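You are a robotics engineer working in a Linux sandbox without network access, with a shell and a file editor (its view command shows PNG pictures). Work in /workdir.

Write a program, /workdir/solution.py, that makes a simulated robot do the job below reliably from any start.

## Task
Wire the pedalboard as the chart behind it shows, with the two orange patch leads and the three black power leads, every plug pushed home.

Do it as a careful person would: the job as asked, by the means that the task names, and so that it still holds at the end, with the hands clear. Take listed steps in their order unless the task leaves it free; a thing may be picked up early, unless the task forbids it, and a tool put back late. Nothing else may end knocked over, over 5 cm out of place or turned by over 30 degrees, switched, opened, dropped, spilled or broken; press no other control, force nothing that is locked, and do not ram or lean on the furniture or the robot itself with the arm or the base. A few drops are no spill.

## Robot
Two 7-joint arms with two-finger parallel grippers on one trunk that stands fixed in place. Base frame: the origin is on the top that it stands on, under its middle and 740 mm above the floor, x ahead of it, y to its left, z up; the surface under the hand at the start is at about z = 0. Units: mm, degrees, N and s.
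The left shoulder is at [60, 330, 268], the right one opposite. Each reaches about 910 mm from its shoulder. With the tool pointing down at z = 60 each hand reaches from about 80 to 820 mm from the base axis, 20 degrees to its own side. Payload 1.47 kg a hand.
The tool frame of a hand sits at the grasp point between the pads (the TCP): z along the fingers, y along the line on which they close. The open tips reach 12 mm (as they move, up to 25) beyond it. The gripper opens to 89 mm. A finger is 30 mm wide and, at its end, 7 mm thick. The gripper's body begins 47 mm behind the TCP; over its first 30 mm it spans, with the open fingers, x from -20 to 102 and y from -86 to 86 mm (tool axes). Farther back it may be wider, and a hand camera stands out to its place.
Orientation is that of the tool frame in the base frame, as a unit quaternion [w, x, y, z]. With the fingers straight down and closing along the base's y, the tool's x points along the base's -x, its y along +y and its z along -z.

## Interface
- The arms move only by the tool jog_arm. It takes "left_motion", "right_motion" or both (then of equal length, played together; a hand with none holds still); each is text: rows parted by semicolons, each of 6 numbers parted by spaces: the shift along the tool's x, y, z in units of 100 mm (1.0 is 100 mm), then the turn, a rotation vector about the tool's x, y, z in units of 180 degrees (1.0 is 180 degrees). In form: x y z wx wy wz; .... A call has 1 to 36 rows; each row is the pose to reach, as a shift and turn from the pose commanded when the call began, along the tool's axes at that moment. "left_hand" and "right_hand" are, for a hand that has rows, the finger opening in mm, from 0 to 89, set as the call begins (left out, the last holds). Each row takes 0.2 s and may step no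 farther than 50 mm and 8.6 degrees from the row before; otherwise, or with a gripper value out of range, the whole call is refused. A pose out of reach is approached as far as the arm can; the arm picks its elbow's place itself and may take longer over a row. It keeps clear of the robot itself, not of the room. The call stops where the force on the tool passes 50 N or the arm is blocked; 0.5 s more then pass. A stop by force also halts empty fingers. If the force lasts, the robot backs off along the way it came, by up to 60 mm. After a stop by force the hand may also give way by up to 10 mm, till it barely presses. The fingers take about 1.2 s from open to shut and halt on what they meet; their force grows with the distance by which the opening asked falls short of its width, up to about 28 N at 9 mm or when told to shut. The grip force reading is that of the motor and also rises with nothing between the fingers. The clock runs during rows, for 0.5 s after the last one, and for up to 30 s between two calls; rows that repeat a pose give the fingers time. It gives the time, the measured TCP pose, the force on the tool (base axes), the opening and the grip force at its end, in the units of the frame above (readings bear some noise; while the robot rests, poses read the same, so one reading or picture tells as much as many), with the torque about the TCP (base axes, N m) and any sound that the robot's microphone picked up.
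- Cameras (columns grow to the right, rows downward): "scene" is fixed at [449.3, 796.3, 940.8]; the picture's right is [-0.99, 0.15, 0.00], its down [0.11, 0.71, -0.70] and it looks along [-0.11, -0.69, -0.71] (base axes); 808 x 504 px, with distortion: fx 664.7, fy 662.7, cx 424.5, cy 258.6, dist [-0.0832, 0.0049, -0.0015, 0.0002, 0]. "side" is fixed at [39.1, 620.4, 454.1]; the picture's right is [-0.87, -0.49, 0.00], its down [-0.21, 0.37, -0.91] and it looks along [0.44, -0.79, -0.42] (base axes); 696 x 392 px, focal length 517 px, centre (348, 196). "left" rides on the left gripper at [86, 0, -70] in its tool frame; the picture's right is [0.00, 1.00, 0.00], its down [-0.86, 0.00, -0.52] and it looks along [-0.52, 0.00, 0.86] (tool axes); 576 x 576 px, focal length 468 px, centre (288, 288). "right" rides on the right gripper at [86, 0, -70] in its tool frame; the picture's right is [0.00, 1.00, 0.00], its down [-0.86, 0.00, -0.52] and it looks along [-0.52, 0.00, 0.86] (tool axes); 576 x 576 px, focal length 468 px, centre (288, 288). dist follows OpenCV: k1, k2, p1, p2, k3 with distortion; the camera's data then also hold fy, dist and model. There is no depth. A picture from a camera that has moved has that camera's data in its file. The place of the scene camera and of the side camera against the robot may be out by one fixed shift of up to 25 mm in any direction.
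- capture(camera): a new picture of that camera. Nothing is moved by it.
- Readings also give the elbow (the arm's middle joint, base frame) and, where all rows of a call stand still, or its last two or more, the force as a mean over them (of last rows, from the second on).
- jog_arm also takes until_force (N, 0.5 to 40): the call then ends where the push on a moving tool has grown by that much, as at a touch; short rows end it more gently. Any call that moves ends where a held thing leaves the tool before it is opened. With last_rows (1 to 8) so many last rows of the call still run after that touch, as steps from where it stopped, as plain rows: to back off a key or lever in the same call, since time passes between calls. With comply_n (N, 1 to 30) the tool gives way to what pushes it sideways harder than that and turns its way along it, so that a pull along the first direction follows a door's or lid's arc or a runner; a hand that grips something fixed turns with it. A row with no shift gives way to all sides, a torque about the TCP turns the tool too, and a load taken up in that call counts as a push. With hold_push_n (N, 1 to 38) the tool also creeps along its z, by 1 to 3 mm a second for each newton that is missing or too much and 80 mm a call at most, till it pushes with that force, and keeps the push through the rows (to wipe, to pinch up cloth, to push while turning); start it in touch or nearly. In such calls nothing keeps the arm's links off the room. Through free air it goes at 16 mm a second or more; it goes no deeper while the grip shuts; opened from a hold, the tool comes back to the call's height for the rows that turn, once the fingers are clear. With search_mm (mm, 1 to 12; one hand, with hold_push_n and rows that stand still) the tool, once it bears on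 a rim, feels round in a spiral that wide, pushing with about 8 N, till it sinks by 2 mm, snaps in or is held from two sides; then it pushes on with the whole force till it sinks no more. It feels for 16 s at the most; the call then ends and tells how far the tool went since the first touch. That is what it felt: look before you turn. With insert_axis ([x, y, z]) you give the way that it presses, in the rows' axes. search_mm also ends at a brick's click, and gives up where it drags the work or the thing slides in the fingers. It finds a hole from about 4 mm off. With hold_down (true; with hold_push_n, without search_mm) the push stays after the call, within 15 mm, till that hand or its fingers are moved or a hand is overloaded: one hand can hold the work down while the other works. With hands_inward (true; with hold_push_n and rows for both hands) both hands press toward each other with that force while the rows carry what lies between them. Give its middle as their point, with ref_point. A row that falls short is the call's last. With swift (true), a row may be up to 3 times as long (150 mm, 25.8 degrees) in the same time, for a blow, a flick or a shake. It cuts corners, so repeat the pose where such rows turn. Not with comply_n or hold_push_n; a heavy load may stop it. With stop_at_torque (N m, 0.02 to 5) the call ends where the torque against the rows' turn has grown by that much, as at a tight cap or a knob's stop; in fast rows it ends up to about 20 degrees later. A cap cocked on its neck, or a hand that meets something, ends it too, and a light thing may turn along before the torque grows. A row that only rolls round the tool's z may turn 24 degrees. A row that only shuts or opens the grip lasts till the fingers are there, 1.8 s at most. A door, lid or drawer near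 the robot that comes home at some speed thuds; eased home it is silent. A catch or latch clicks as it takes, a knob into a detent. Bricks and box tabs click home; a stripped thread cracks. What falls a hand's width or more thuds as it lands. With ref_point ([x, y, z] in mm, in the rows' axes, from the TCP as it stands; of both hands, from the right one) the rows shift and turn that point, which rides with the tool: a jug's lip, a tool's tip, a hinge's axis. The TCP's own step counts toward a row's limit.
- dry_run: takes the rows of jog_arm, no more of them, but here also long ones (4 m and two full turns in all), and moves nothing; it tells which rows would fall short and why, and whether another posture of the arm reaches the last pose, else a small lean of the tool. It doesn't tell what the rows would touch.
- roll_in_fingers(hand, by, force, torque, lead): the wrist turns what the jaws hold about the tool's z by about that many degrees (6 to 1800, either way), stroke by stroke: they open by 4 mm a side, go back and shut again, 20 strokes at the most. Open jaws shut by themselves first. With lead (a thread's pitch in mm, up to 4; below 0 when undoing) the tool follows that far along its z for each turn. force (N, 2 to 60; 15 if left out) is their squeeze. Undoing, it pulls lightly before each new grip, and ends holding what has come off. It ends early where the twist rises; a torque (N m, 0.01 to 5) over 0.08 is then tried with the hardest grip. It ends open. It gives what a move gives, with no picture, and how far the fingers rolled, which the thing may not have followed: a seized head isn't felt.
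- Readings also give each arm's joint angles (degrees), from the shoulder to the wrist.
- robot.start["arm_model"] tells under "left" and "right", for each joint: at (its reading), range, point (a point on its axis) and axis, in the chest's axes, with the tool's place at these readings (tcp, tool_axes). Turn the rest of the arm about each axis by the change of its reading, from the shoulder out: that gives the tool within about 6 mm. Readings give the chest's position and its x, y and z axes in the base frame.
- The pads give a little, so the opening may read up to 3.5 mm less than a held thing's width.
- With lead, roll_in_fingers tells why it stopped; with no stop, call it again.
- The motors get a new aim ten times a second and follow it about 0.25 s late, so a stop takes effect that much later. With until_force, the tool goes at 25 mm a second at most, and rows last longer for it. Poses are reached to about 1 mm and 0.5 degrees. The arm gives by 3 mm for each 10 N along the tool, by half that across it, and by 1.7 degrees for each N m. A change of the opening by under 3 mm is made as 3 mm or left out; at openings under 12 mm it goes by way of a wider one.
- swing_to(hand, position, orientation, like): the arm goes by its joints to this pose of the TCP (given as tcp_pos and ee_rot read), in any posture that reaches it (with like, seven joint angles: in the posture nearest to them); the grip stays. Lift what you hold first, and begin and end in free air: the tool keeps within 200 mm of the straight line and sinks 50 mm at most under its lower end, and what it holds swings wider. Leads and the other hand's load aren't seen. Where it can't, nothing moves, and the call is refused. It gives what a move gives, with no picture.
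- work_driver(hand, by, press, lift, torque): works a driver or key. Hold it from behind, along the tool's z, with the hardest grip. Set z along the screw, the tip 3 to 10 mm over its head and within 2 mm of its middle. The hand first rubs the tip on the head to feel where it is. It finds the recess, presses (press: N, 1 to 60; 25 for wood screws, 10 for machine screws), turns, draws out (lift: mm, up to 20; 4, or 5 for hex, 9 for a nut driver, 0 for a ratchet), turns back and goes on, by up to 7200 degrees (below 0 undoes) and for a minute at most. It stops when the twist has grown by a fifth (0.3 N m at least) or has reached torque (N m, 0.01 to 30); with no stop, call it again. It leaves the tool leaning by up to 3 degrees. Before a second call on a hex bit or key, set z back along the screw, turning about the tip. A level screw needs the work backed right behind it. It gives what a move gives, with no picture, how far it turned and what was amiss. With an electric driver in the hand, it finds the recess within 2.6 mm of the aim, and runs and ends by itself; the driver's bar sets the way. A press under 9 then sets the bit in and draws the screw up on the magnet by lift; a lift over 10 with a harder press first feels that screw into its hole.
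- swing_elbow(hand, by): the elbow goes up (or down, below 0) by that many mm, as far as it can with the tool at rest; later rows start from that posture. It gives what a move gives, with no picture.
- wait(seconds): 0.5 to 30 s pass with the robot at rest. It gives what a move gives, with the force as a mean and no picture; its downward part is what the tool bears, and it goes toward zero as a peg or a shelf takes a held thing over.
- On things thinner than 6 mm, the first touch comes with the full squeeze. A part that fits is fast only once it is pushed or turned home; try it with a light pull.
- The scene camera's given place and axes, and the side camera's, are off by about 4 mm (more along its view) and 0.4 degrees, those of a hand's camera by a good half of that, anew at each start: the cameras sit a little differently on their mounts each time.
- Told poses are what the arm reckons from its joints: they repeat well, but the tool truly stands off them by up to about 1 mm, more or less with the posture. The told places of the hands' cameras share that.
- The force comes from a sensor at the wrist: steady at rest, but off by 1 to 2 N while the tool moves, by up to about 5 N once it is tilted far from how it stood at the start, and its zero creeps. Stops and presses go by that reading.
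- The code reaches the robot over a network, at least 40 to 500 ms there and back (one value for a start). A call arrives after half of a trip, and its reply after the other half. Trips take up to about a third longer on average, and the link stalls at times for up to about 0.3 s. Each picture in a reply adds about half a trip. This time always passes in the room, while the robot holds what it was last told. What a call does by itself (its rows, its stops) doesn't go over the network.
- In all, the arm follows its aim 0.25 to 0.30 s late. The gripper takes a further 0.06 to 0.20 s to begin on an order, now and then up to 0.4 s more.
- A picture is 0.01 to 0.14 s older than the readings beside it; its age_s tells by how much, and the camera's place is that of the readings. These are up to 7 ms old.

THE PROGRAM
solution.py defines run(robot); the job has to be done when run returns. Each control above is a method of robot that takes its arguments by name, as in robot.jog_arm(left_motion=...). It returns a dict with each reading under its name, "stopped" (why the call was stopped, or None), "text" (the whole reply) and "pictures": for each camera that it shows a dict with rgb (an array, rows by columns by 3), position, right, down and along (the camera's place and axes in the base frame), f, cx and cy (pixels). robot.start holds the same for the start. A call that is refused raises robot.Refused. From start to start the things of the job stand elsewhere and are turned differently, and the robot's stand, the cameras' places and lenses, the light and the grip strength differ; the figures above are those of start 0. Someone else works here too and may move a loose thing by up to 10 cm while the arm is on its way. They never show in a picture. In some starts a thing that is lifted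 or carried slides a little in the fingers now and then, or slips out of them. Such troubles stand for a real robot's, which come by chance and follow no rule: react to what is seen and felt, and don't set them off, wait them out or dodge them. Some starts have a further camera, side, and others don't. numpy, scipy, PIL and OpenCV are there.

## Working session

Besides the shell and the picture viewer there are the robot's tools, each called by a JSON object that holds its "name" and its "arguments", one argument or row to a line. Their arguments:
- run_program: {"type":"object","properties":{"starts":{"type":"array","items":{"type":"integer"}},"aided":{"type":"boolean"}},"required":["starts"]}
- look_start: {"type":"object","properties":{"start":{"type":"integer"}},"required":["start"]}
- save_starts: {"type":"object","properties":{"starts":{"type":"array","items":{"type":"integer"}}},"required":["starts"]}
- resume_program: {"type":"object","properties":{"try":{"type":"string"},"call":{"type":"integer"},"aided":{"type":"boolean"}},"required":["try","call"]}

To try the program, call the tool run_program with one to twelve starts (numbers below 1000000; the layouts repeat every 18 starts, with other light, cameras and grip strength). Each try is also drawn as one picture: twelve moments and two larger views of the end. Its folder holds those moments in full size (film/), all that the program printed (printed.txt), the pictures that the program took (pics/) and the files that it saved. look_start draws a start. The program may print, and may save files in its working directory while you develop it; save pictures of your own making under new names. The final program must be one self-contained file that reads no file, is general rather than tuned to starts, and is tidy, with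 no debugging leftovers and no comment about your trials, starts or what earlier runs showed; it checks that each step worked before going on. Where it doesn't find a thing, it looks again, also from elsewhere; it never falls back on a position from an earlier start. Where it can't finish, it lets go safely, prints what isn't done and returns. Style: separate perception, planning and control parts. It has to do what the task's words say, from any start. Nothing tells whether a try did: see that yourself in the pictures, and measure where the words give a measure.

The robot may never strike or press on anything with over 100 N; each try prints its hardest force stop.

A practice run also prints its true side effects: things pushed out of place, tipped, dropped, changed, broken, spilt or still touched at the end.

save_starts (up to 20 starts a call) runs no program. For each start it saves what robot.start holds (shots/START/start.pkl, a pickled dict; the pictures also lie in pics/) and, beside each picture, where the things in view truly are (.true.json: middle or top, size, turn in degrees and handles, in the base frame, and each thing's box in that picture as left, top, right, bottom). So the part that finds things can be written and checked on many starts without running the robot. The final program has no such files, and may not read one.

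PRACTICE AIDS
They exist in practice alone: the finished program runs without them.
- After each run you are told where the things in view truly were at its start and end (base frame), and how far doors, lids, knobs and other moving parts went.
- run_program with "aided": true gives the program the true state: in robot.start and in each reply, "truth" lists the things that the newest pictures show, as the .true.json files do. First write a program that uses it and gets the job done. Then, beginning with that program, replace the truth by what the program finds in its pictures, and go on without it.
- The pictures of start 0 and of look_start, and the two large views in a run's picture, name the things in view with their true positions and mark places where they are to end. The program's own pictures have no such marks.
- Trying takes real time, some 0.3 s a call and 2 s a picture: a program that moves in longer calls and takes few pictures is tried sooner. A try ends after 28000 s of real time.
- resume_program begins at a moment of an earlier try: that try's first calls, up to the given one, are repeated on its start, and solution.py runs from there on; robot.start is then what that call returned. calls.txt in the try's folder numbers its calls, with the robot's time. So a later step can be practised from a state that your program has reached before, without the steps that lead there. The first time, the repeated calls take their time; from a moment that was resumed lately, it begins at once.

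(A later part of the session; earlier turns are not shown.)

{"name": "run_program", "arguments": {
  "starts": [37,38,41]
}}

```text
start 37: the program ran to its end; ended at 1037 s after 586 calls; force stops 0; side effects: none; picture: runs/035_start37/film.png
truly, at the start (base frame, mm): orange patch lead middle [378.0, -301.0, 4.0]; orange patch plug middle [282.0, -270.0, 7.0], turned -100.0 degrees; orange patch plug middle [278.0, -306.0, 7.0], turned -98.0 degrees; orange patch lead middle [417.0, -338.0, 4.0]; orange patch plug middle [322.0, -362.0, 7.0], turned -61.0 degrees; orange patch plug middle [333.0, -398.0, 7.0], turned -65.0 degrees; black power lead middle [329.0, 155.0, 3.0]; black power plug middle [226.0, 121.0, 6.0], turned -53.0 degrees; black power plug middle [248.0, 93.0, 6.0], turned -53.0 degrees; black power lead middle [413.0, 228.0, 3.0]; black power plug middle [307.0, 219.0, 6.0], turned -76.0 degrees; black power plug middle [316.0, 184.0, 6.0], turned -76.0 degrees; black power lead middle [297.0, 301.0, 2.0]; black power plug middle [192.0, 284.0, 6.0], turned -68.0 degrees; black power plug middle [205.0, 251.0, 6.0], turned -68.0 degrees; white shipping box lid flap middle [370.0, 367.0, 2.0], turned to 0.0 degrees (shut 90.0, open 0.0)
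truly, at the end (base frame, mm): orange patch lead middle [355.0, -32.0, 120.0]; orange patch plug middle [398.0, -50.0, 72.0], turned 40.0 degrees; orange patch plug middle [398.0, -2.0, 72.0], turned -178.0 degrees; orange patch lead middle [354.0, -141.0, 127.0]; orange patch plug middle [398.0, -158.0, 72.0], turned 25.0 degrees; orange patch plug middle [398.0, -110.0, 72.0], turned -172.0 degrees; black power lead middle [389.0, -109.0, 108.0]; black power plug middle [467.0, -80.0, 88.0], turned 23.0 degrees; black power plug middle [398.0, -80.0, 78.0], turned -127.0 degrees; black power lead middle [387.0, -97.0, 128.0]; black power plug middle [398.0, -188.0, 78.0], turned 32.0 degrees; black power plug middle [467.0, -35.0, 88.0], turned -123.0 degrees; black power lead middle [387.0, -64.0, 127.0]; black power plug middle [467.0, -125.0, 88.0], turned 20.0 degrees; black power plug middle [398.0, 28.0, 78.0], turned -99.0 degrees; white shipping box lid flap middle [370.0, 367.0, 2.0], turned to 0.0 degrees (shut 90.0, open 0.0)
truly, parts that move: white shipping box lid flap turns from 90 (shut) to 0 (open) degrees: 0 at the start, 0 to 0 on the way, 0 at the end
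44 s: the board is at [396.9 -79.8  64.6], the wall at y = -486
64 s: the right hand has taken up the orange patch lead
133 s: the left hand has a plug upright
176 s: the right hand has a plug upright
215 s: TUNER OUT is plugged
255 s: FUZZ IN is plugged
292 s: the left hand has taken up the black power lead
332 s: the right hand has a plug upright
373 s: the left hand has a plug upright
406 s: supply 12V is plugged
444 s: FUZZ 12V is plugged
480 s: the right hand has taken up the orange patch lead
519 s: the left hand has a plug upright
562 s: the right hand has a plug upright
601 s: FUZZ OUT is plugged
646 s: ECHO IN is plugged
678 s: the left hand has taken up the black power lead
718 s: the right hand has a plug upright
759 s: the left hand has a plug upright
792 s: supply 9V is plugged
832 s: TUNER 9V is plugged
868 s: the left hand has taken up the black power lead
908 s: the right hand has a plug upright
948 s: the left hand has a plug upright
983 s: supply 18V is plugged
1021 s: ECHO 18V is plugged

start 38: the program ran to its end; ended at 936 s after 611 calls; force stops 0; side effects: none; picture: runs/035_start38/film.png
truly, at the start (base frame, mm): orange patch lead middle [339.0, -262.0, 4.0]; orange patch plug middle [237.0, -267.0, 7.0], turned -64.0 degrees; orange patch plug middle [253.0, -299.0, 7.0], turned -64.0 degrees; orange patch lead middle [507.0, -425.0, 3.0]; orange patch plug middle [426.0, -365.0, 7.0], turned -116.0 degrees; orange patch plug middle [410.0, -397.0, 7.0], turned -116.0 degrees; black power lead middle [289.0, 114.0, 3.0]; black power plug middle [183.0, 125.0, 6.0], turned -86.0 degrees; black power plug middle [185.0, 89.0, 6.0], turned -86.0 degrees; black power lead middle [285.0, 139.0, 5.0]; black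 power plug middle [204.0, 205.0, 6.0], turned -123.0 degrees; black power plug middle [184.0, 175.0, 6.0], turned -123.0 degrees; black power lead middle [282.0, 256.0, 3.0]; black power plug middle [180.0, 289.0, 6.0], turned -98.0 degrees; black power plug middle [175.0, 253.0, 6.0], turned -98.0 degrees; wiring chart middle [647.0, -60.0, 133.0], turned -89.0 degrees
truly, at the end (base frame, mm): orange patch lead middle [359.0, -32.0, 134.0]; orange patch plug middle [398.0, -50.0, 72.0], turned 23.0 degrees; orange patch plug middle [398.0, -2.0, 72.0], turned 136.0 degrees; orange patch lead middle [355.0, -142.0, 134.0]; orange patch plug middle [398.0, -158.0, 72.0], turned 28.0 degrees; orange patch plug middle [398.0, -110.0, 72.0], turned -174.0 degrees; black power lead middle [390.0, -105.0, 95.0]; black power plug middle [467.0, -80.0, 88.0], turned 36.0 degrees; black power plug middle [398.0, -80.0, 78.0], turned -128.0 degrees; black power lead middle [389.0, -64.0, 136.0]; black power plug middle [398.0, 28.0, 78.0], turned 50.0 degrees; black power plug middle [467.0, -125.0, 88.0], turned -150.0 degrees; black power lead middle [391.0, -97.0, 133.0]; black power plug middle [398.0, -188.0, 78.0], turned 32.0 degrees; black power plug middle [467.0, -35.0, 88.0], turned -125.0 degrees; white shipping box lid flap middle [370.0, 367.0, 2.0], turned to 0.0 degrees (shut 90.0, open 0.0)
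truly, parts that move: white shipping box lid flap turns from 90 (shut) to 0 (open) degrees: 0 at the start, 0 to 0 on the way, 0 at the end; white shipping box right lid wing turns from 90 (shut) to 0 (open) degrees: 0 at the start, 0 to 0 on the way, 0 at the end
38 s: the board is at [398.1 -80.1  64.3], the wall at y = -486
61 s: the right hand has taken up the orange patch lead
112 s: the left hand has a plug upright
148 s: the right hand has a plug upright
180 s: TUNER OUT is plugged
215 s: FUZZ IN is plugged
245 s: the left hand has taken up the black power lead
280 s: the right hand has a plug upright
316 s: the left hand has a plug upright
336 s: supply 12V is plugged
366 s: FUZZ 12V is plugged
396 s: the right hand has taken up the orange patch lead
455 s: the fingers missed the hanging plug
480 s: the left hand has a plug upright
512 s: the right hand has a plug upright
542 s: FUZZ OUT is plugged
580 s: ECHO IN is plugged
611 s: the left hand has taken up the black power lead
646 s: the right hand has a plug upright
681 s: the left hand has a plug upright
713 s: supply 9V is plugged
745 s: TUNER 9V is plugged
776 s: the left hand has taken up the black power lead
819 s: the right hand has a plug upright
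856 s: the left hand has a plug upright
886 s: supply 18V is plugged
921 s: ECHO 18V is plugged

start 41: the program ran to its end; ended at 925 s after 585 calls; force stops 0; side effects: none; picture: runs/035_start41/film.png
truly, at the start (base frame, mm): orange patch lead middle [271.0, -425.0, 3.0]; orange patch plug middle [185.0, -373.0, 7.0], turned -111.0 degrees; orange patch plug middle [172.0, -406.0, 7.0], turned -111.0 degrees; orange patch lead middle [414.0, -520.0, 3.0]; orange patch plug middle [325.0, -473.0, 7.0], turned -108.0 degrees; orange patch plug middle [314.0, -507.0, 7.0], turned -108.0 degrees; black power lead middle [234.0, 36.0, 3.0]; black power plug middle [129.0, 56.0, 6.0], turned -91.0 degrees; black power plug middle [128.0, 20.0, 6.0], turned -91.0 degrees; black power lead middle [305.0, 106.0, 3.0]; black power plug middle [198.0, 107.0, 6.0], turned -81.0 degrees; black power plug middle [204.0, 71.0, 6.0], turned -81.0 degrees; black power lead middle [408.0, 206.0, 3.0]; black power plug middle [302.0, 198.0, 6.0], turned -76.0 degrees; black power plug middle [311.0, 163.0, 6.0], turned -76.0 degrees; wiring chart middle [523.0, -147.0, 133.0], turned -90.0 degrees
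truly, at the end (base frame, mm): orange patch lead middle [337.0, -143.0, 128.0]; orange patch plug middle [298.0, -102.0, 72.0], turned -145.0 degrees; orange patch plug middle [298.0, -150.0, 72.0], turned 19.0 degrees; orange patch lead middle [255.0, -242.0, 137.0]; orange patch plug middle [298.0, -258.0, 72.0], turned 33.0 degrees; orange patch plug middle [298.0, -210.0, 72.0], turned -175.0 degrees; black power lead middle [290.0, -201.0, 131.0]; black power plug middle [298.0, -288.0, 78.0], turned 31.0 degrees; black power plug middle [367.0, -135.0, 88.0], turned -147.0 degrees; black power lead middle [295.0, -159.0, 117.0]; black power plug middle [367.0, -225.0, 88.0], turned 30.0 degrees; black power plug middle [298.0, -72.0, 78.0], turned -121.0 degrees; black power lead middle [289.0, -202.0, 97.0]; black power plug middle [367.0, -180.0, 88.0], turned 35.0 degrees; black power plug middle [298.0, -179.0, 79.0], turned -129.0 degrees; white shipping box lid flap middle [270.0, 267.0, 2.0], turned to 0.0 degrees (shut 90.0, open 0.0)
truly, parts that move: white shipping box lid flap turns from 90 (shut) to 0 (open) degrees: 0 at the start, 0 to 0 on the way, 0 at the end
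47 s: the board is at [ 298.5 -179.3   64.5], the wall at y = -585
65 s: the right hand has taken up the orange patch lead
116 s: the left hand has a plug upright
147 s: the right hand has a plug upright
180 s: TUNER OUT is plugged
217 s: FUZZ IN is plugged
248 s: the left hand has taken up the black power lead
282 s: the right hand has a plug upright
318 s: the left hand has a plug upright
343 s: supply 12V is plugged
376 s: FUZZ 12V is plugged
407 s: the right hand has taken up the orange patch lead
484 s: the left hand has a plug upright
518 s: the right hand has a plug upright
553 s: FUZZ OUT is plugged
592 s: ECHO IN is plugged
622 s: the left hand has taken up the black power lead
656 s: the right hand has a plug upright
691 s: the left hand has a plug upright
717 s: supply 9V is plugged
748 s: TUNER 9V is plugged
780 s: the left hand has taken up the black power lead
815 s: the right hand has a plug upright
850 s: the left hand has a plug upright
877 s: supply 18V is plugged
911 s: ECHO 18V is plugged
```

View /workdir/runs/035_start37/film.png

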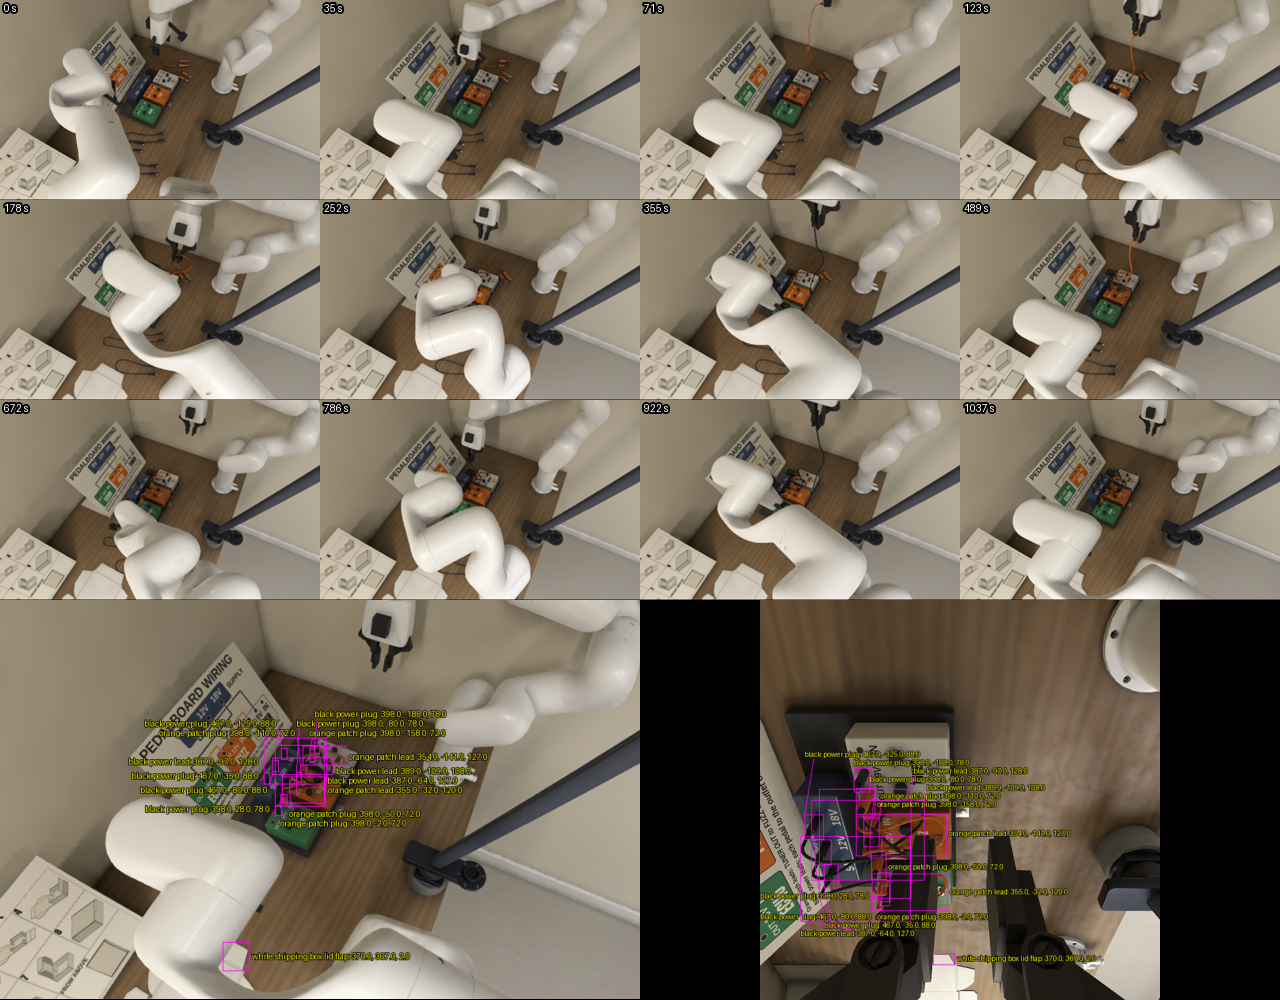

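```bash
cd /workdir; ls runs/035_start37 runs/035_start37/film; cp solution.py sol_035.py
```

```text
runs/035_start37:
calls.txt
film
film.png
pics
printed.txt
solution.py

runs/035_start37/film:
00_0s.png
01_35s.png
02_71s.png
03_123s.png
04_178s.png
05_252s.png
06_355s.png
07_489s.png
08_672s.png
09_786s.png
10_922s.png
11_1037s.png
```

{"name": "run_program", "arguments": {
  "starts": [43,46,47,49]
}}

```text
start 43: the program ran to its end; ended at 951 s after 593 calls; force stops 0; side effects: none; picture: runs/036_start43/film.png
truly, at the start (base frame, mm): orange patch lead middle [300.0, -280.0, 3.0]; orange patch plug middle [209.0, -235.0, 7.0], turned -106.0 degrees; orange patch plug middle [199.0, -270.0, 7.0], turned -106.0 degrees; orange patch lead middle [269.0, -422.0, 3.0]; orange patch plug middle [202.0, -347.0, 7.0], turned -128.0 degrees; orange patch plug middle [179.0, -375.0, 7.0], turned -128.0 degrees; black power lead middle [245.0, 81.0, 3.0]; black power plug middle [151.0, 31.0, 6.0], turned -54.0 degrees; black power plug middle [172.0, 2.0, 6.0], turned -54.0 degrees; black power lead middle [304.0, 198.0, 3.0]; black power plug middle [205.0, 159.0, 6.0], turned -59.0 degrees; black power plug middle [223.0, 128.0, 6.0], turned -59.0 degrees; black power lead middle [333.0, 291.0, 3.0]; black power plug middle [232.0, 253.0, 6.0], turned -59.0 degrees; black power plug middle [252.0, 223.0, 6.0], turned -59.0 degrees; wiring chart middle [644.0, -96.0, 133.0], turned -90.0 degrees
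truly, at the end (base frame, mm): orange patch lead middle [354.0, -139.0, 124.0]; orange patch plug middle [398.0, -158.0, 72.0], turned 32.0 degrees; orange patch plug middle [398.0, -110.0, 72.0], turned -177.0 degrees; orange patch lead middle [355.0, -30.0, 125.0]; orange patch plug middle [398.0, -50.0, 72.0], turned 33.0 degrees; orange patch plug middle [398.0, -2.0, 72.0], turned -176.0 degrees; black power lead middle [389.0, -104.0, 95.0]; black power plug middle [467.0, -80.0, 88.0], turned 40.0 degrees; black power plug middle [398.0, -80.0, 78.0], turned -117.0 degrees; black power lead middle [388.0, -66.0, 129.0]; black power plug middle [467.0, -125.0, 88.0], turned 29.0 degrees; black power plug middle [398.0, 28.0, 78.0], turned -122.0 degrees; black power lead middle [386.0, -97.0, 127.0]; black power plug middle [398.0, -188.0, 78.0], turned 42.0 degrees; black power plug middle [467.0, -35.0, 88.0], turned -136.0 degrees; white shipping box lid flap middle [371.0, 368.0, 2.0], turned to 0.0 degrees (shut 90.0, open 0.0)
truly, parts that move: white shipping box lid flap turns from 90 (shut) to 0 (open) degrees: 0 at the start, 0 to 0 on the way, 0 at the end
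40 s: the board is at [398.8 -79.8  64.6], the wall at y = -488
57 s: the right hand has taken up the orange patch lead
93 s: the left hand has a plug upright
132 s: the right hand has a plug upright
168 s: TUNER OUT is plugged
204 s: FUZZ IN is plugged
233 s: the left hand has taken up the black power lead
273 s: the right hand has a plug upright
309 s: the left hand has a plug upright
339 s: supply 12V is plugged
372 s: FUZZ 12V is plugged
405 s: the right hand has taken up the orange patch lead
458 s: the left hand has a plug upright
502 s: the right hand has a plug upright
537 s: FUZZ OUT is plugged
582 s: ECHO IN is plugged
611 s: the left hand has taken up the black power lead
647 s: the right hand has a plug upright
684 s: the left hand has a plug upright
718 s: supply 9V is plugged
767 s: TUNER 9V is plugged
798 s: the left hand has taken up the black power lead
835 s: the right hand has a plug upright
872 s: the left hand has a plug upright
902 s: supply 18V is plugged
936 s: ECHO 18V is plugged

start 46: the program ran to its end; ended at 1054 s after 576 calls; force stops 0; side effects: none; picture: runs/036_start46/film.png
truly, at the start (base frame, mm): orange patch lead middle [480.0, -319.0, 3.0]; orange patch plug middle [387.0, -281.0, 7.0], turned -102.0 degrees; orange patch plug middle [379.0, -316.0, 7.0], turned -102.0 degrees; orange patch lead middle [343.0, -339.0, 3.0]; orange patch plug middle [261.0, -281.0, 7.0], turned -115.0 degrees; orange patch plug middle [246.0, -313.0, 7.0], turned -115.0 degrees; black power lead middle [275.0, 110.0, 3.0]; black power plug middle [174.0, 75.0, 6.0], turned -61.0 degrees; black power plug middle [191.0, 43.0, 6.0], turned -61.0 degrees; black power lead middle [274.0, 192.0, 3.0]; black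 power plug middle [168.0, 205.0, 6.0], turned -88.0 degrees; black power plug middle [169.0, 170.0, 6.0], turned -88.0 degrees; black power lead middle [469.0, 241.0, 3.0]; black power plug middle [387.0, 309.0, 6.0], turned -120.0 degrees; black power plug middle [369.0, 278.0, 6.0], turned -120.0 degrees; wiring chart middle [647.0, -131.0, 133.0], turned -90.0 degrees
truly, at the end (base frame, mm): orange patch lead middle [434.0, -52.0, 131.0]; orange patch plug middle [398.0, -2.0, 72.0], turned -138.0 degrees; orange patch plug middle [398.0, -50.0, 72.0], turned 11.0 degrees; orange patch lead middle [354.0, -139.0, 125.0]; orange patch plug middle [398.0, -158.0, 72.0], turned 34.0 degrees; orange patch plug middle [398.0, -110.0, 72.0], turned -175.0 degrees; black power lead middle [387.0, -96.0, 128.0]; black power plug middle [398.0, -188.0, 78.0], turned 33.0 degrees; black power plug middle [467.0, -35.0, 88.0], turned -117.0 degrees; black power lead middle [388.0, -67.0, 127.0]; black power plug middle [467.0, -125.0, 88.0], turned 36.0 degrees; black power plug middle [398.0, 28.0, 78.0], turned -135.0 degrees; black power lead middle [389.0, -95.0, 100.0]; black power plug middle [467.0, -80.0, 88.0], turned 32.0 degrees; black power plug middle [398.0, -80.0, 78.0], turned -102.0 degrees; white shipping box lid flap middle [370.0, 367.0, 2.0], turned to 0.0 degrees (shut 90.0, open 0.0)
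truly, parts that move: white shipping box lid flap turns from 90 (shut) to 0 (open) degrees: 0 at the start, 0 to 0 on the way, 0 at the end
45 s: the board is at [398.2 -79.   64.4], the wall at y = -485
68 s: the right hand has taken up the orange patch lead
108 s: the left hand has a plug upright
152 s: the right hand has a plug upright
191 s: TUNER OUT is plugged
236 s: FUZZ IN is plugged
271 s: the left hand has taken up the black power lead
322 s: the right hand has a plug upright
363 s: the left hand has a plug upright
397 s: supply 12V is plugged
437 s: FUZZ 12V is plugged
474 s: the right hand has taken up the orange patch lead
522 s: the left hand has a plug upright
566 s: the right hand has a plug upright
607 s: FUZZ OUT is plugged
654 s: ECHO IN is plugged
687 s: the left hand has taken up the black power lead
727 s: the right hand has a plug upright
770 s: the left hand has a plug upright
802 s: supply 9V is plugged
841 s: TUNER 9V is plugged
877 s: the left hand has taken up the black power lead
917 s: the right hand has a plug upright
961 s: the left hand has a plug upright
997 s: supply 18V is plugged
1038 s: ECHO 18V is plugged

start 47: the program ran to its end; ended at 1275 s after 646 calls; force stops 0; side effects: none; picture: runs/036_start47/film.png
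truly, at the start (base frame, mm): orange patch lead middle [274.0, -337.0, 3.0]; orange patch plug middle [211.0, -261.0, 7.0], turned -107.0 degrees; orange patch plug middle [200.0, -296.0, 7.0], turned -107.0 degrees; orange patch lead middle [249.0, -438.0, 3.0]; orange patch plug middle [148.0, -434.0, 7.0], turned -82.0 degrees; orange patch plug middle [153.0, -470.0, 7.0], turned -82.0 degrees; black power lead middle [274.0, -21.0, 3.0]; black power plug middle [200.0, -43.0, 6.0], turned -104.0 degrees; black power plug middle [192.0, -78.0, 6.0], turned -104.0 degrees; black power lead middle [312.0, 95.0, 3.0]; black power plug middle [210.0, 63.0, 6.0], turned -63.0 degrees; black power plug middle [227.0, 31.0, 6.0], turned -63.0 degrees; black power lead middle [301.0, 178.0, 3.0]; black power plug middle [195.0, 172.0, 6.0], turned -77.0 degrees; black power plug middle [203.0, 137.0, 6.0], turned -77.0 degrees; white shipping box lid flap middle [370.0, 267.0, 2.0], turned to 0.0 degrees (shut 90.0, open 0.0)
truly, at the end (base frame, mm): orange patch lead middle [368.0, -131.0, 124.0]; orange patch plug middle [398.0, -150.0, 72.0], turned -42.0 degrees; orange patch plug middle [398.0, -102.0, 72.0], turned -179.0 degrees; orange patch lead middle [356.0, -235.0, 116.0]; orange patch plug middle [398.0, -258.0, 72.0], turned 24.0 degrees; orange patch plug middle [398.0, -210.0, 72.0], turned -169.0 degrees; black power lead middle [468.0, -164.0, 102.0]; black power plug middle [467.0, -180.0, 88.0], turned -154.0 degrees; black power plug middle [399.0, -180.0, 79.0], turned 48.0 degrees; black power lead middle [388.0, -196.0, 122.0]; black power plug middle [398.0, -288.0, 78.0], turned 29.0 degrees; black power plug middle [467.0, -135.0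, 88.0], turned -119.0 degrees; black power lead middle [388.0, -161.0, 124.0]; black power plug middle [467.0, -225.0, 88.0], turned 32.0 degrees; black power plug middle [398.0, -72.0, 78.0], turned -121.0 degrees; white shipping box right lid wing middle [273.0, 357.0, 2.0], turned to 0.0 degrees (shut 90.0, open 0.0)
truly, parts that move: white shipping box lid flap turns from 90 (shut) to 0 (open) degrees: 0 at the start, 0 to 0 on the way, 0 at the end; white shipping box right lid wing turns from 90 (shut) to 0 (open) degrees: 0 at the start, 0 to 0 on the way, 0 at the end
47 s: the board is at [ 397.6 -179.3   64.6], the wall at y = -585
68 s: the right hand has taken up the orange patch lead
143 s: the left hand has a plug upright
187 s: the right hand has a plug upright
227 s: TUNER OUT is plugged
274 s: FUZZ IN is plugged
311 s: the left hand has taken up the black power lead
383 s: the right hand has a plug upright
454 s: the left hand has a plug upright
491 s: supply 12V is plugged
534 s: FUZZ 12V is plugged
577 s: the right hand has taken up the orange patch lead
650 s: the left hand has a plug upright
726 s: the right hand has a plug upright
771 s: FUZZ OUT is plugged
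848 s: ECHO IN is plugged
885 s: the left hand has taken up the black power lead
928 s: the right hand has a plug upright
971 s: the left hand has a plug upright
1010 s: supply 9V is plugged
1051 s: TUNER 9V is plugged
1088 s: the left hand has taken up the black power lead
1132 s: the right hand has a plug upright
1178 s: the left hand has a plug upright
1215 s: supply 18V is plugged
1257 s: ECHO 18V is plugged

start 49: the program ran to its end; ended at 1269 s after 738 calls; force stops 0; side effects: none; picture: runs/036_start49/film.png
truly, at the start (base frame, mm): orange patch lead middle [480.0, -311.0, 3.0]; orange patch plug middle [384.0, -278.0, 7.0], turned -98.0 degrees; orange patch plug middle [379.0, -314.0, 7.0], turned -99.0 degrees; orange patch lead middle [415.0, -467.0, 3.0]; orange patch plug middle [334.0, -411.0, 7.0], turned -121.0 degrees; orange patch plug middle [316.0, -441.0, 7.0], turned -121.0 degrees; black power lead middle [255.0, 66.0, 4.0]; black power plug middle [189.0, 61.0, 6.0], turned -129.0 degrees; black power plug middle [166.0, 33.0, 6.0], turned -129.0 degrees; black power lead middle [358.0, 113.0, 3.0]; black power plug middle [262.0, 150.0, 6.0], turned -111.0 degrees; black power plug middle [249.0, 116.0, 6.0], turned -110.0 degrees; black power lead middle [372.0, 341.0, 4.0]; black power plug middle [269.0, 310.0, 6.0], turned -58.0 degrees; black power plug middle [288.0, 279.0, 6.0], turned -58.0 degrees; wiring chart middle [648.0, -102.0, 133.0], turned -90.0 degrees
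truly, at the end (base frame, mm): orange patch lead middle [436.0, -46.0, 131.0]; orange patch plug middle [398.0, -2.0, 72.0], turned -149.0 degrees; orange patch plug middle [398.0, -50.0, 72.0], turned 36.0 degrees; orange patch lead middle [355.0, -144.0, 127.0]; orange patch plug middle [398.0, -158.0, 72.0], turned 49.0 degrees; orange patch plug middle [398.0, -110.0, 72.0], turned -156.0 degrees; black power lead middle [426.0, -73.0, 93.0]; black power plug middle [467.0, -80.0, 88.0], turned -155.0 degrees; black power plug middle [397.0, -80.0, 79.0], turned -134.0 degrees; black power lead middle [387.0, -98.0, 129.0]; black power plug middle [398.0, -188.0, 78.0], turned 63.0 degrees; black power plug middle [466.0, -35.0, 89.0], turned -104.0 degrees; black power lead middle [388.0, -66.0, 126.0]; black power plug middle [467.0, -125.0, 88.0], turned 21.0 degrees; black power plug middle [398.0, 28.0, 78.0], turned -127.0 degrees; white shipping box lid flap middle [370.0, 367.0, 2.0], turned to -0.0 degrees (shut 90.0, open 0.0)
truly, parts that move: white shipping box lid flap turns from 90 (shut) to 0 (open) degrees: -0 at the start, -0 to -0 on the way, -0 at the end
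40 s: the board is at [397.5 -79.3  64.6], the wall at y = -483
60 s: the right hand has taken up the orange patch lead
118 s: the left hand has a plug upright
172 s: the right hand has a plug upright
213 s: TUNER OUT is plugged
255 s: FUZZ IN is plugged
290 s: the left hand has taken up the black power lead
351 s: the right hand has a plug upright
421 s: the left hand has a plug upright
452 s: supply 12V is plugged
552 s: FUZZ 12V is plugged
586 s: the right hand has taken up the orange patch lead
630 s: the left hand has a plug upright
680 s: the right hand has a plug upright
761 s: the plug has slid off its body in the right hand
800 s: the right hand has a plug upright
838 s: FUZZ OUT is plugged
884 s: ECHO IN is plugged
917 s: the left hand has taken up the black power lead
957 s: the right hand has a plug upright
998 s: the left hand has a plug upright
1028 s: supply 9V is plugged
1068 s: TUNER 9V is plugged
1101 s: the left hand has taken up the black power lead
1139 s: the right hand has a plug upright
1180 s: the left hand has a plug upright
1214 s: supply 18V is plugged
1253 s: ECHO 18V is plugged
```

```bash
cd /workdir; cmp solution.py sol_035.py && cmp solution.py main.py && echo same; ls runs | tail -8; ls runs/036_start49/film
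```

```text
same
034_start32
035_start37
035_start38
035_start41
036_start43
036_start46
036_start47
036_start49
00_0s.png
01_36s.png
02_92s.png
03_139s.png
04_198s.png
05_283s.png
06_440s.png
07_607s.png
08_749s.png
09_876s.png
10_1095s.png
11_1269s.png
```

View /workdir/runs/036_start49/film.png

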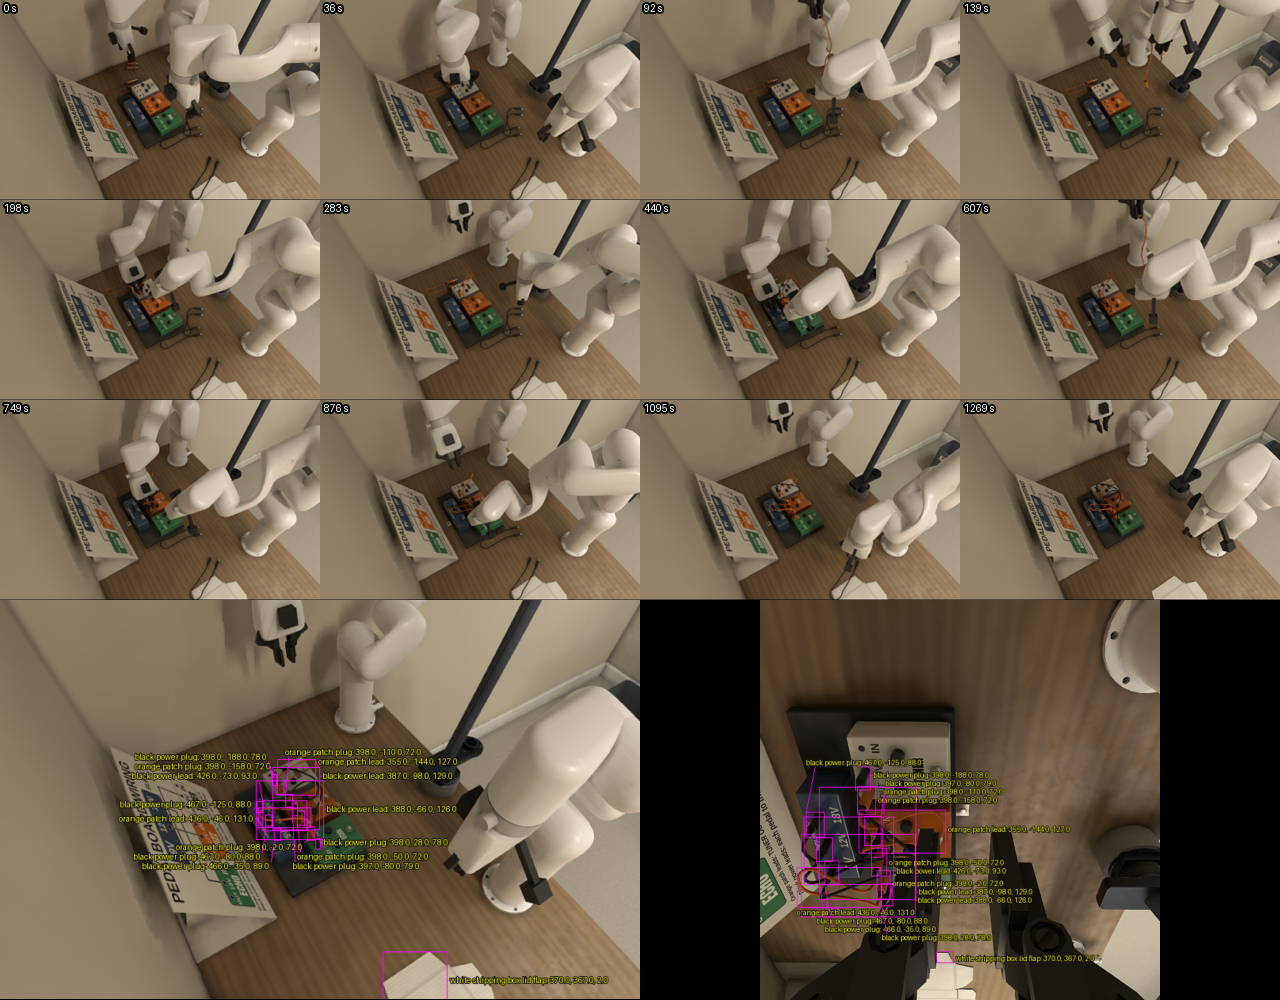

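{"name": "run_program", "arguments": {
  "starts": [50,51,52]
}}

```text
start 50: the program ran to its end; ended at 1179 s after 758 calls; force stops 0; side effects: none; picture: runs/037_start50/film.png
truly, at the start (base frame, mm): orange patch lead middle [495.0, -344.0, 3.0]; orange patch plug middle [405.0, -298.0, 7.0], turned -107.0 degrees; orange patch plug middle [394.0, -333.0, 7.0], turned -107.0 degrees; orange patch lead middle [273.0, -357.0, 3.0]; orange patch plug middle [193.0, -296.0, 7.0], turned -117.0 degrees; orange patch plug middle [176.0, -329.0, 7.0], turned -117.0 degrees; black power lead middle [250.0, 81.0, 3.0]; black power plug middle [171.0, 92.0, 6.0], turned -126.0 degrees; black power plug middle [150.0, 63.0, 6.0], turned -126.0 degrees; black power lead middle [379.0, 203.0, 3.0]; black power plug middle [273.0, 215.0, 6.0], turned -87.0 degrees; black power plug middle [275.0, 179.0, 6.0], turned -87.0 degrees; black power lead middle [279.0, 305.0, 3.0]; black power plug middle [173.0, 292.0, 6.0], turned -73.0 degrees; black power plug middle [183.0, 257.0, 6.0], turned -73.0 degrees; wiring chart middle [625.0, -117.0, 133.0], turned -91.0 degrees
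truly, at the end (base frame, mm): orange patch lead middle [357.0, -32.0, 143.0]; orange patch plug middle [398.0, -50.0, 72.0], turned 34.0 degrees; orange patch plug middle [398.0, -2.0, 72.0], turned -174.0 degrees; orange patch lead middle [364.0, -122.0, 106.0]; orange patch plug middle [398.0, -158.0, 72.0], turned 44.0 degrees; orange patch plug middle [398.0, -110.0, 72.0], turned 180.0 degrees; black power lead middle [486.0, -64.0, 102.0]; black power plug middle [467.0, -80.0, 89.0], turned -171.0 degrees; black power plug middle [409.0, -86.0, 84.0], turned 81.0 degrees; black power lead middle [385.0, -93.0, 103.0]; black power plug middle [399.0, -188.0, 79.0], turned 28.0 degrees; black power plug middle [467.0, -35.0, 88.0], turned -118.0 degrees; black power lead middle [391.0, -66.0, 138.0]; black power plug middle [467.0, -125.0, 88.0], turned 33.0 degrees; black power plug middle [398.0, 28.0, 78.0], turned -132.0 degrees; white shipping box lid flap middle [370.0, 367.0, 2.0], turned to 0.0 degrees (shut 90.0, open 0.0)
truly, parts that move: white shipping box lid flap turns from 90 (shut) to 0 (open) degrees: 0 at the start, 0 to 0 on the way, 0 at the end
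36 s: the board is at [398.5 -79.7  64.7], the wall at y = -486
53 s: the right hand has taken up the orange patch lead
94 s: the left hand has a plug upright
131 s: the right hand has a plug upright
162 s: TUNER OUT is plugged
197 s: FUZZ IN is plugged
228 s: the left hand has taken up the black power lead
287 s: the right hand has a plug upright
344 s: the left hand has a plug upright
369 s: supply 12V is plugged
400 s: FUZZ 12V is plugged
429 s: the right hand has taken up the orange patch lead
470 s: the left hand has a plug upright
505 s: the right hand has a plug upright
541 s: FUZZ OUT is plugged
564 s: a cord holds the right hand back
596 s: ECHO IN is plugged
634 s: a cord holds the right hand back
660 s: a cord holds the right hand back
702 s: the left hand has taken up the black power lead
734 s: the right hand has a plug upright
770 s: the left hand has a plug upright
800 s: supply 9V is plugged
837 s: TUNER 9V is plugged
860 s: FUZZ IN is empty
892 s: the left hand has taken up the black power lead
927 s: the right hand has a plug upright
962 s: the left hand has a plug upright
992 s: supply 18V is plugged
1026 s: ECHO 18V is plugged
1054 s: the fingers did not get hold of the plug in TUNER OUT
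1071 s: the fingers did not get hold of the plug in TUNER OUT
1089 s: the fingers did not get hold of the plug in TUNER OUT
1106 s: the fingers did not get hold of the plug in TUNER OUT
1123 s: the fingers did not get hold of the plug in TUNER OUT
1141 s: the fingers did not get hold of the plug in TUNER OUT
1158 s: the fingers did not get hold of the plug in TUNER OUT
1176 s: the fingers did not get hold of the plug in TUNER OUT
not done: the orange patch lead from TUNER OUT to FUZZ IN

start 51: the program ran to its end; ended at 917 s after 566 calls; force stops 0; side effects: none; picture: runs/037_start51/film.png
truly, at the start (base frame, mm): orange patch lead middle [318.0, -269.0, 3.0]; orange patch plug middle [218.0, -255.0, 7.0], turned -87.0 degrees; orange patch plug middle [220.0, -291.0, 7.0], turned -87.0 degrees; orange patch lead middle [370.0, -345.0, 3.0]; orange patch plug middle [270.0, -335.0, 7.0], turned -85.0 degrees; orange patch plug middle [273.0, -371.0, 7.0], turned -86.0 degrees; black power lead middle [496.0, 135.0, 3.0]; black power plug middle [411.0, 166.0, 6.0], turned -104.0 degrees; black power plug middle [403.0, 131.0, 6.0], turned -104.0 degrees; black power lead middle [285.0, 125.0, 3.0]; black power plug middle [198.0, 181.0, 6.0], turned -121.0 degrees; black power plug middle [179.0, 151.0, 6.0], turned -121.0 degrees; black power lead middle [454.0, 259.0, 3.0]; black power plug middle [367.0, 320.0, 6.0], turned -115.0 degrees; black power plug middle [351.0, 287.0, 6.0], turned -115.0 degrees; wiring chart middle [640.0, -82.0, 133.0], turned -91.0 degrees
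truly, at the end (base frame, mm): orange patch lead middle [356.0, -33.0, 137.0]; orange patch plug middle [398.0, -50.0, 72.0], turned 37.0 degrees; orange patch plug middle [398.0, -2.0, 72.0], turned -177.0 degrees; orange patch lead middle [354.0, -138.0, 130.0]; orange patch plug middle [398.0, -158.0, 72.0], turned 33.0 degrees; orange patch plug middle [398.0, -110.0, 72.0], turned -176.0 degrees; black power lead middle [472.0, -35.0, 93.0]; black power plug middle [398.0, 28.0, 78.0], turned 128.0 degrees; black power plug middle [467.0, -125.0, 88.0], turned 50.0 degrees; black power lead middle [390.0, -105.0, 95.0]; black power plug middle [467.0, -80.0, 88.0], turned 51.0 degrees; black power plug middle [398.0, -80.0, 78.0], turned -119.0 degrees; black power lead middle [388.0, -97.0, 131.0]; black power plug middle [398.0, -188.0, 78.0], turned 32.0 degrees; black power plug middle [467.0, -35.0, 88.0], turned -113.0 degrees; white shipping box lid flap middle [370.0, 367.0, 2.0], turned to 0.0 degrees (shut 90.0, open 0.0)
truly, parts that move: white shipping box lid flap turns from 90 (shut) to 0 (open) degrees: 0 at the start, 0 to 0 on the way, 0 at the end
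40 s: the board is at [397.8 -79.9  64. ], the wall at y = -484
58 s: the right hand has taken up the orange patch lead
111 s: the left hand has a plug upright
147 s: the right hand has a plug upright
182 s: TUNER OUT is plugged
217 s: FUZZ IN is plugged
249 s: the left hand has taken up the black power lead
283 s: the right hand has a plug upright
320 s: the left hand has a plug upright
346 s: supply 12V is plugged
377 s: FUZZ 12V is plugged
409 s: the right hand has taken up the orange patch lead
450 s: the left hand has a plug upright
488 s: the right hand has a plug upright
519 s: FUZZ OUT is plugged
558 s: ECHO IN is plugged
588 s: the left hand has taken up the black power lead
630 s: the right hand has a plug upright
666 s: the left hand has a plug upright
695 s: supply 9V is plugged
732 s: TUNER 9V is plugged
769 s: the left hand has taken up the black power lead
802 s: the right hand has a plug upright
839 s: the left hand has a plug upright
868 s: supply 18V is plugged
901 s: ECHO 18V is plugged

start 52: the program ran to its end; ended at 956 s after 574 calls; force stops 0; side effects: none; picture: runs/037_start52/film.png
truly, at the start (base frame, mm): orange patch lead middle [316.0, -292.0, 3.0]; orange patch plug middle [225.0, -248.0, 7.0], turned -106.0 degrees; orange patch plug middle [215.0, -283.0, 7.0], turned -106.0 degrees; orange patch lead middle [455.0, -423.0, 3.0]; orange patch plug middle [356.0, -405.0, 7.0], turned -90.0 degrees; orange patch plug middle [356.0, -441.0, 7.0], turned -90.0 degrees; black power lead middle [502.0, 205.0, 3.0]; black power plug middle [405.0, 161.0, 6.0], turned -56.0 degrees; black power plug middle [425.0, 131.0, 6.0], turned -56.0 degrees; black power lead middle [334.0, 202.0, 3.0]; black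 power plug middle [238.0, 156.0, 6.0], turned -55.0 degrees; black power plug middle [259.0, 126.0, 6.0], turned -55.0 degrees; black power lead middle [319.0, 324.0, 4.0]; black power plug middle [214.0, 300.0, 6.0], turned -63.0 degrees; black power plug middle [230.0, 268.0, 6.0], turned -63.0 degrees; wiring chart middle [642.0, -1.0, 133.0], turned -90.0 degrees
truly, at the end (base frame, mm): orange patch lead middle [355.0, -142.0, 135.0]; orange patch plug middle [398.0, -158.0, 72.0], turned 37.0 degrees; orange patch plug middle [398.0, -110.0, 72.0], turned -177.0 degrees; orange patch lead middle [356.0, -35.0, 136.0]; orange patch plug middle [398.0, -50.0, 72.0], turned 34.0 degrees; orange patch plug middle [398.0, -2.0, 72.0], turned -176.0 degrees; black power lead middle [388.0, -65.0, 135.0]; black power plug middle [467.0, -125.0, 88.0], turned 31.0 degrees; black power plug middle [398.0, 28.0, 78.0], turned -122.0 degrees; black power lead middle [387.0, -108.0, 101.0]; black power plug middle [466.0, -80.0, 88.0], turned 36.0 degrees; black power plug middle [398.0, -80.0, 78.0], turned -140.0 degrees; black power lead middle [387.0, -97.0, 132.0]; black power plug middle [398.0, -188.0, 78.0], turned 22.0 degrees; black power plug middle [467.0, -35.0, 88.0], turned -140.0 degrees; white shipping box lid flap middle [370.0, 367.0, 2.0], turned to -0.0 degrees (shut 90.0, open 0.0)
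truly, parts that move: white shipping box lid flap turns from 90 (shut) to 0 (open) degrees: -0 at the start, -0 to -0 on the way, -0 at the end
41 s: the board is at [397.5 -79.3  64.3], the wall at y = -485
60 s: the right hand has taken up the orange patch lead
98 s: the left hand has a plug upright
138 s: the right hand has a plug upright
172 s: TUNER OUT is plugged
213 s: FUZZ IN is plugged
247 s: the left hand has taken up the black power lead
286 s: the right hand has a plug upright
325 s: the left hand has a plug upright
352 s: supply 12V is plugged
387 s: FUZZ 12V is plugged
422 s: the right hand has taken up the orange patch lead
478 s: the left hand has a plug upright
516 s: the right hand has a plug upright
552 s: FUZZ OUT is plugged
592 s: ECHO IN is plugged
622 s: the left hand has taken up the black power lead
657 s: the right hand has a plug upright
696 s: the left hand has a plug upright
728 s: supply 9V is plugged
764 s: TUNER 9V is plugged
796 s: the left hand has taken up the black power lead
834 s: the right hand has a plug upright
872 s: the left hand has a plug upright
905 s: supply 18V is plugged
941 s: ECHO 18V is plugged
```

```bash
cd /workdir; ls runs/037_start50 runs/037_start50/film; ls runs/037_start50/pics | wc -l; head -5 runs/037_start50/calls.txt; awk '{print}' runs/037_start50/calls.txt | grep -n "" | sed -n '310,420p' | cut -c1-200
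```

```text
runs/037_start50:
calls.txt
film
film.png
pics
printed.txt
solution.py

runs/037_start50/film:
00_0s.png
01_35s.png
02_85s.png
03_123s.png
04_173s.png
05_278s.png
06_390s.png
07_611s.png
08_714s.png
09_840s.png
10_1036s.png
11_1179s.png
264
1 3.1 s swing_to
2 5.9 s swing_to
3 8.7 s swing_to
4 11.9 s swing_to
5 15.0 s swing_to
310:310 478.2 s jog_arm
311:311 479.0 s jog_arm
312:312 481.5 s swing_to
313:313 483.9 s swing_to
314:314 492.4 s wait
315:315 492.5 s capture
316:316 492.6 s capture
317:317 492.6 s capture
318:318 494.1 s swing_to
319:319 495.5 s swing_to
320:320 495.5 s capture
321:321 497.0 s swing_to
322:322 497.0 s capture
323:323 500.2 s jog_arm
324:324 501.6 s jog_arm
325:325 502.4 s jog_arm
326:326 503.2 s jog_arm
327:327 503.2 s capture
328:328 505.4 s jog_arm
329:329 505.4 s capture
330:330 508.1 s jog_arm
331:331 508.2 s capture
332:332 508.3 s capture
333:333 511.0 s jog_arm
334:334 513.2 s jog_arm
335:335 513.2 s capture
336:336 514.3 s jog_arm
337:337 515.9 s jog_arm
338:338 517.3 s jog_arm
339:339 520.1 s jog_arm
340:340 521.8 s jog_arm
341:341 522.5 s jog_arm
342:342 523.3 s jog_arm
343:343 527.3 s jog_arm
344:344 528.2 s jog_arm
345:345 529.2 s jog_arm
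346:346 530.2 s jog_arm
347:347 531.2 s jog_arm
348:348 532.2 s jog_arm
349:349 533.2 s jog_arm
350:350 534.2 s jog_arm
351:351 535.1 s jog_arm
352:352 536.1 s jog_arm
353:353 537.3 s jog_arm
354:354 538.3 s jog_arm
355:355 539.3 s jog_arm
356:356 540.9 s jog_arm
357:357 541.7 s jog_arm
358:358 543.8 s jog_arm
359:359 544.6 s jog_arm
360:360 545.4 s jog_arm
361:361 546.8 s jog_arm
362:362 547.8 s jog_arm
363:363 548.6 s jog_arm
364:364 549.8 s jog_arm
365:365 550.6 s jog_arm
366:366 551.8 s jog_arm
367:367 553.1 s jog_arm
368:368 553.9 s jog_arm
369:369 554.7 s jog_arm
370:370 556.2 s jog_arm
371:371 557.3 s jog_arm
372:372 558.1 s jog_arm
373:373 559.3 s jog_arm
374:374 560.1 s jog_arm
375:375 561.5 s jog_arm
376:376 562.6 s jog_arm
377:377 564.2 s jog_arm
378:378 564.3 s capture
379:379 565.7 s jog_arm
380:380 567.3 s jog_arm
381:381 568.8 s jog_arm
382:382 571.6 s jog_arm
383:383 573.3 s jog_arm
384:384 574.1 s jog_arm
385:385 574.9 s jog_arm
386:386 579.8 s jog_arm
387:387 580.8 s jog_arm
388:388 581.8 s jog_arm
389:389 582.7 s jog_arm
390:390 583.7 s jog_arm
391:391 584.7 s jog_arm
392:392 585.7 s jog_arm
393:393 586.7 s jog_arm
394:394 587.7 s jog_arm
395:395 588.7 s jog_arm
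396:396 589.6 s jog_arm
397:397 590.6 s jog_arm
398:398 591.8 s jog_arm
399:399 593.0 s jog_arm
400:400 594.0 s jog_arm
401:401 595.0 s jog_arm
402:402 596.2 s jog_arm
403:403 597.0 s jog_arm
404:404 599.8 s jog_arm
405:405 606.9 s jog_arm
406:406 608.5 s swing_to
407:407 610.6 s jog_arm
408:408 611.9 s jog_arm
409:409 613.1 s jog_arm
410:410 613.9 s jog_arm
411:411 615.1 s jog_arm
412:412 616.2 s jog_arm
413:413 617.0 s jog_arm
414:414 618.1 s jog_arm
415:415 619.2 s jog_arm
416:416 621.7 s jog_arm
417:417 622.9 s jog_arm
418:418 624.0 s jog_arm
419:419 624.8 s jog_arm
420:420 626.1 s jog_arm
```

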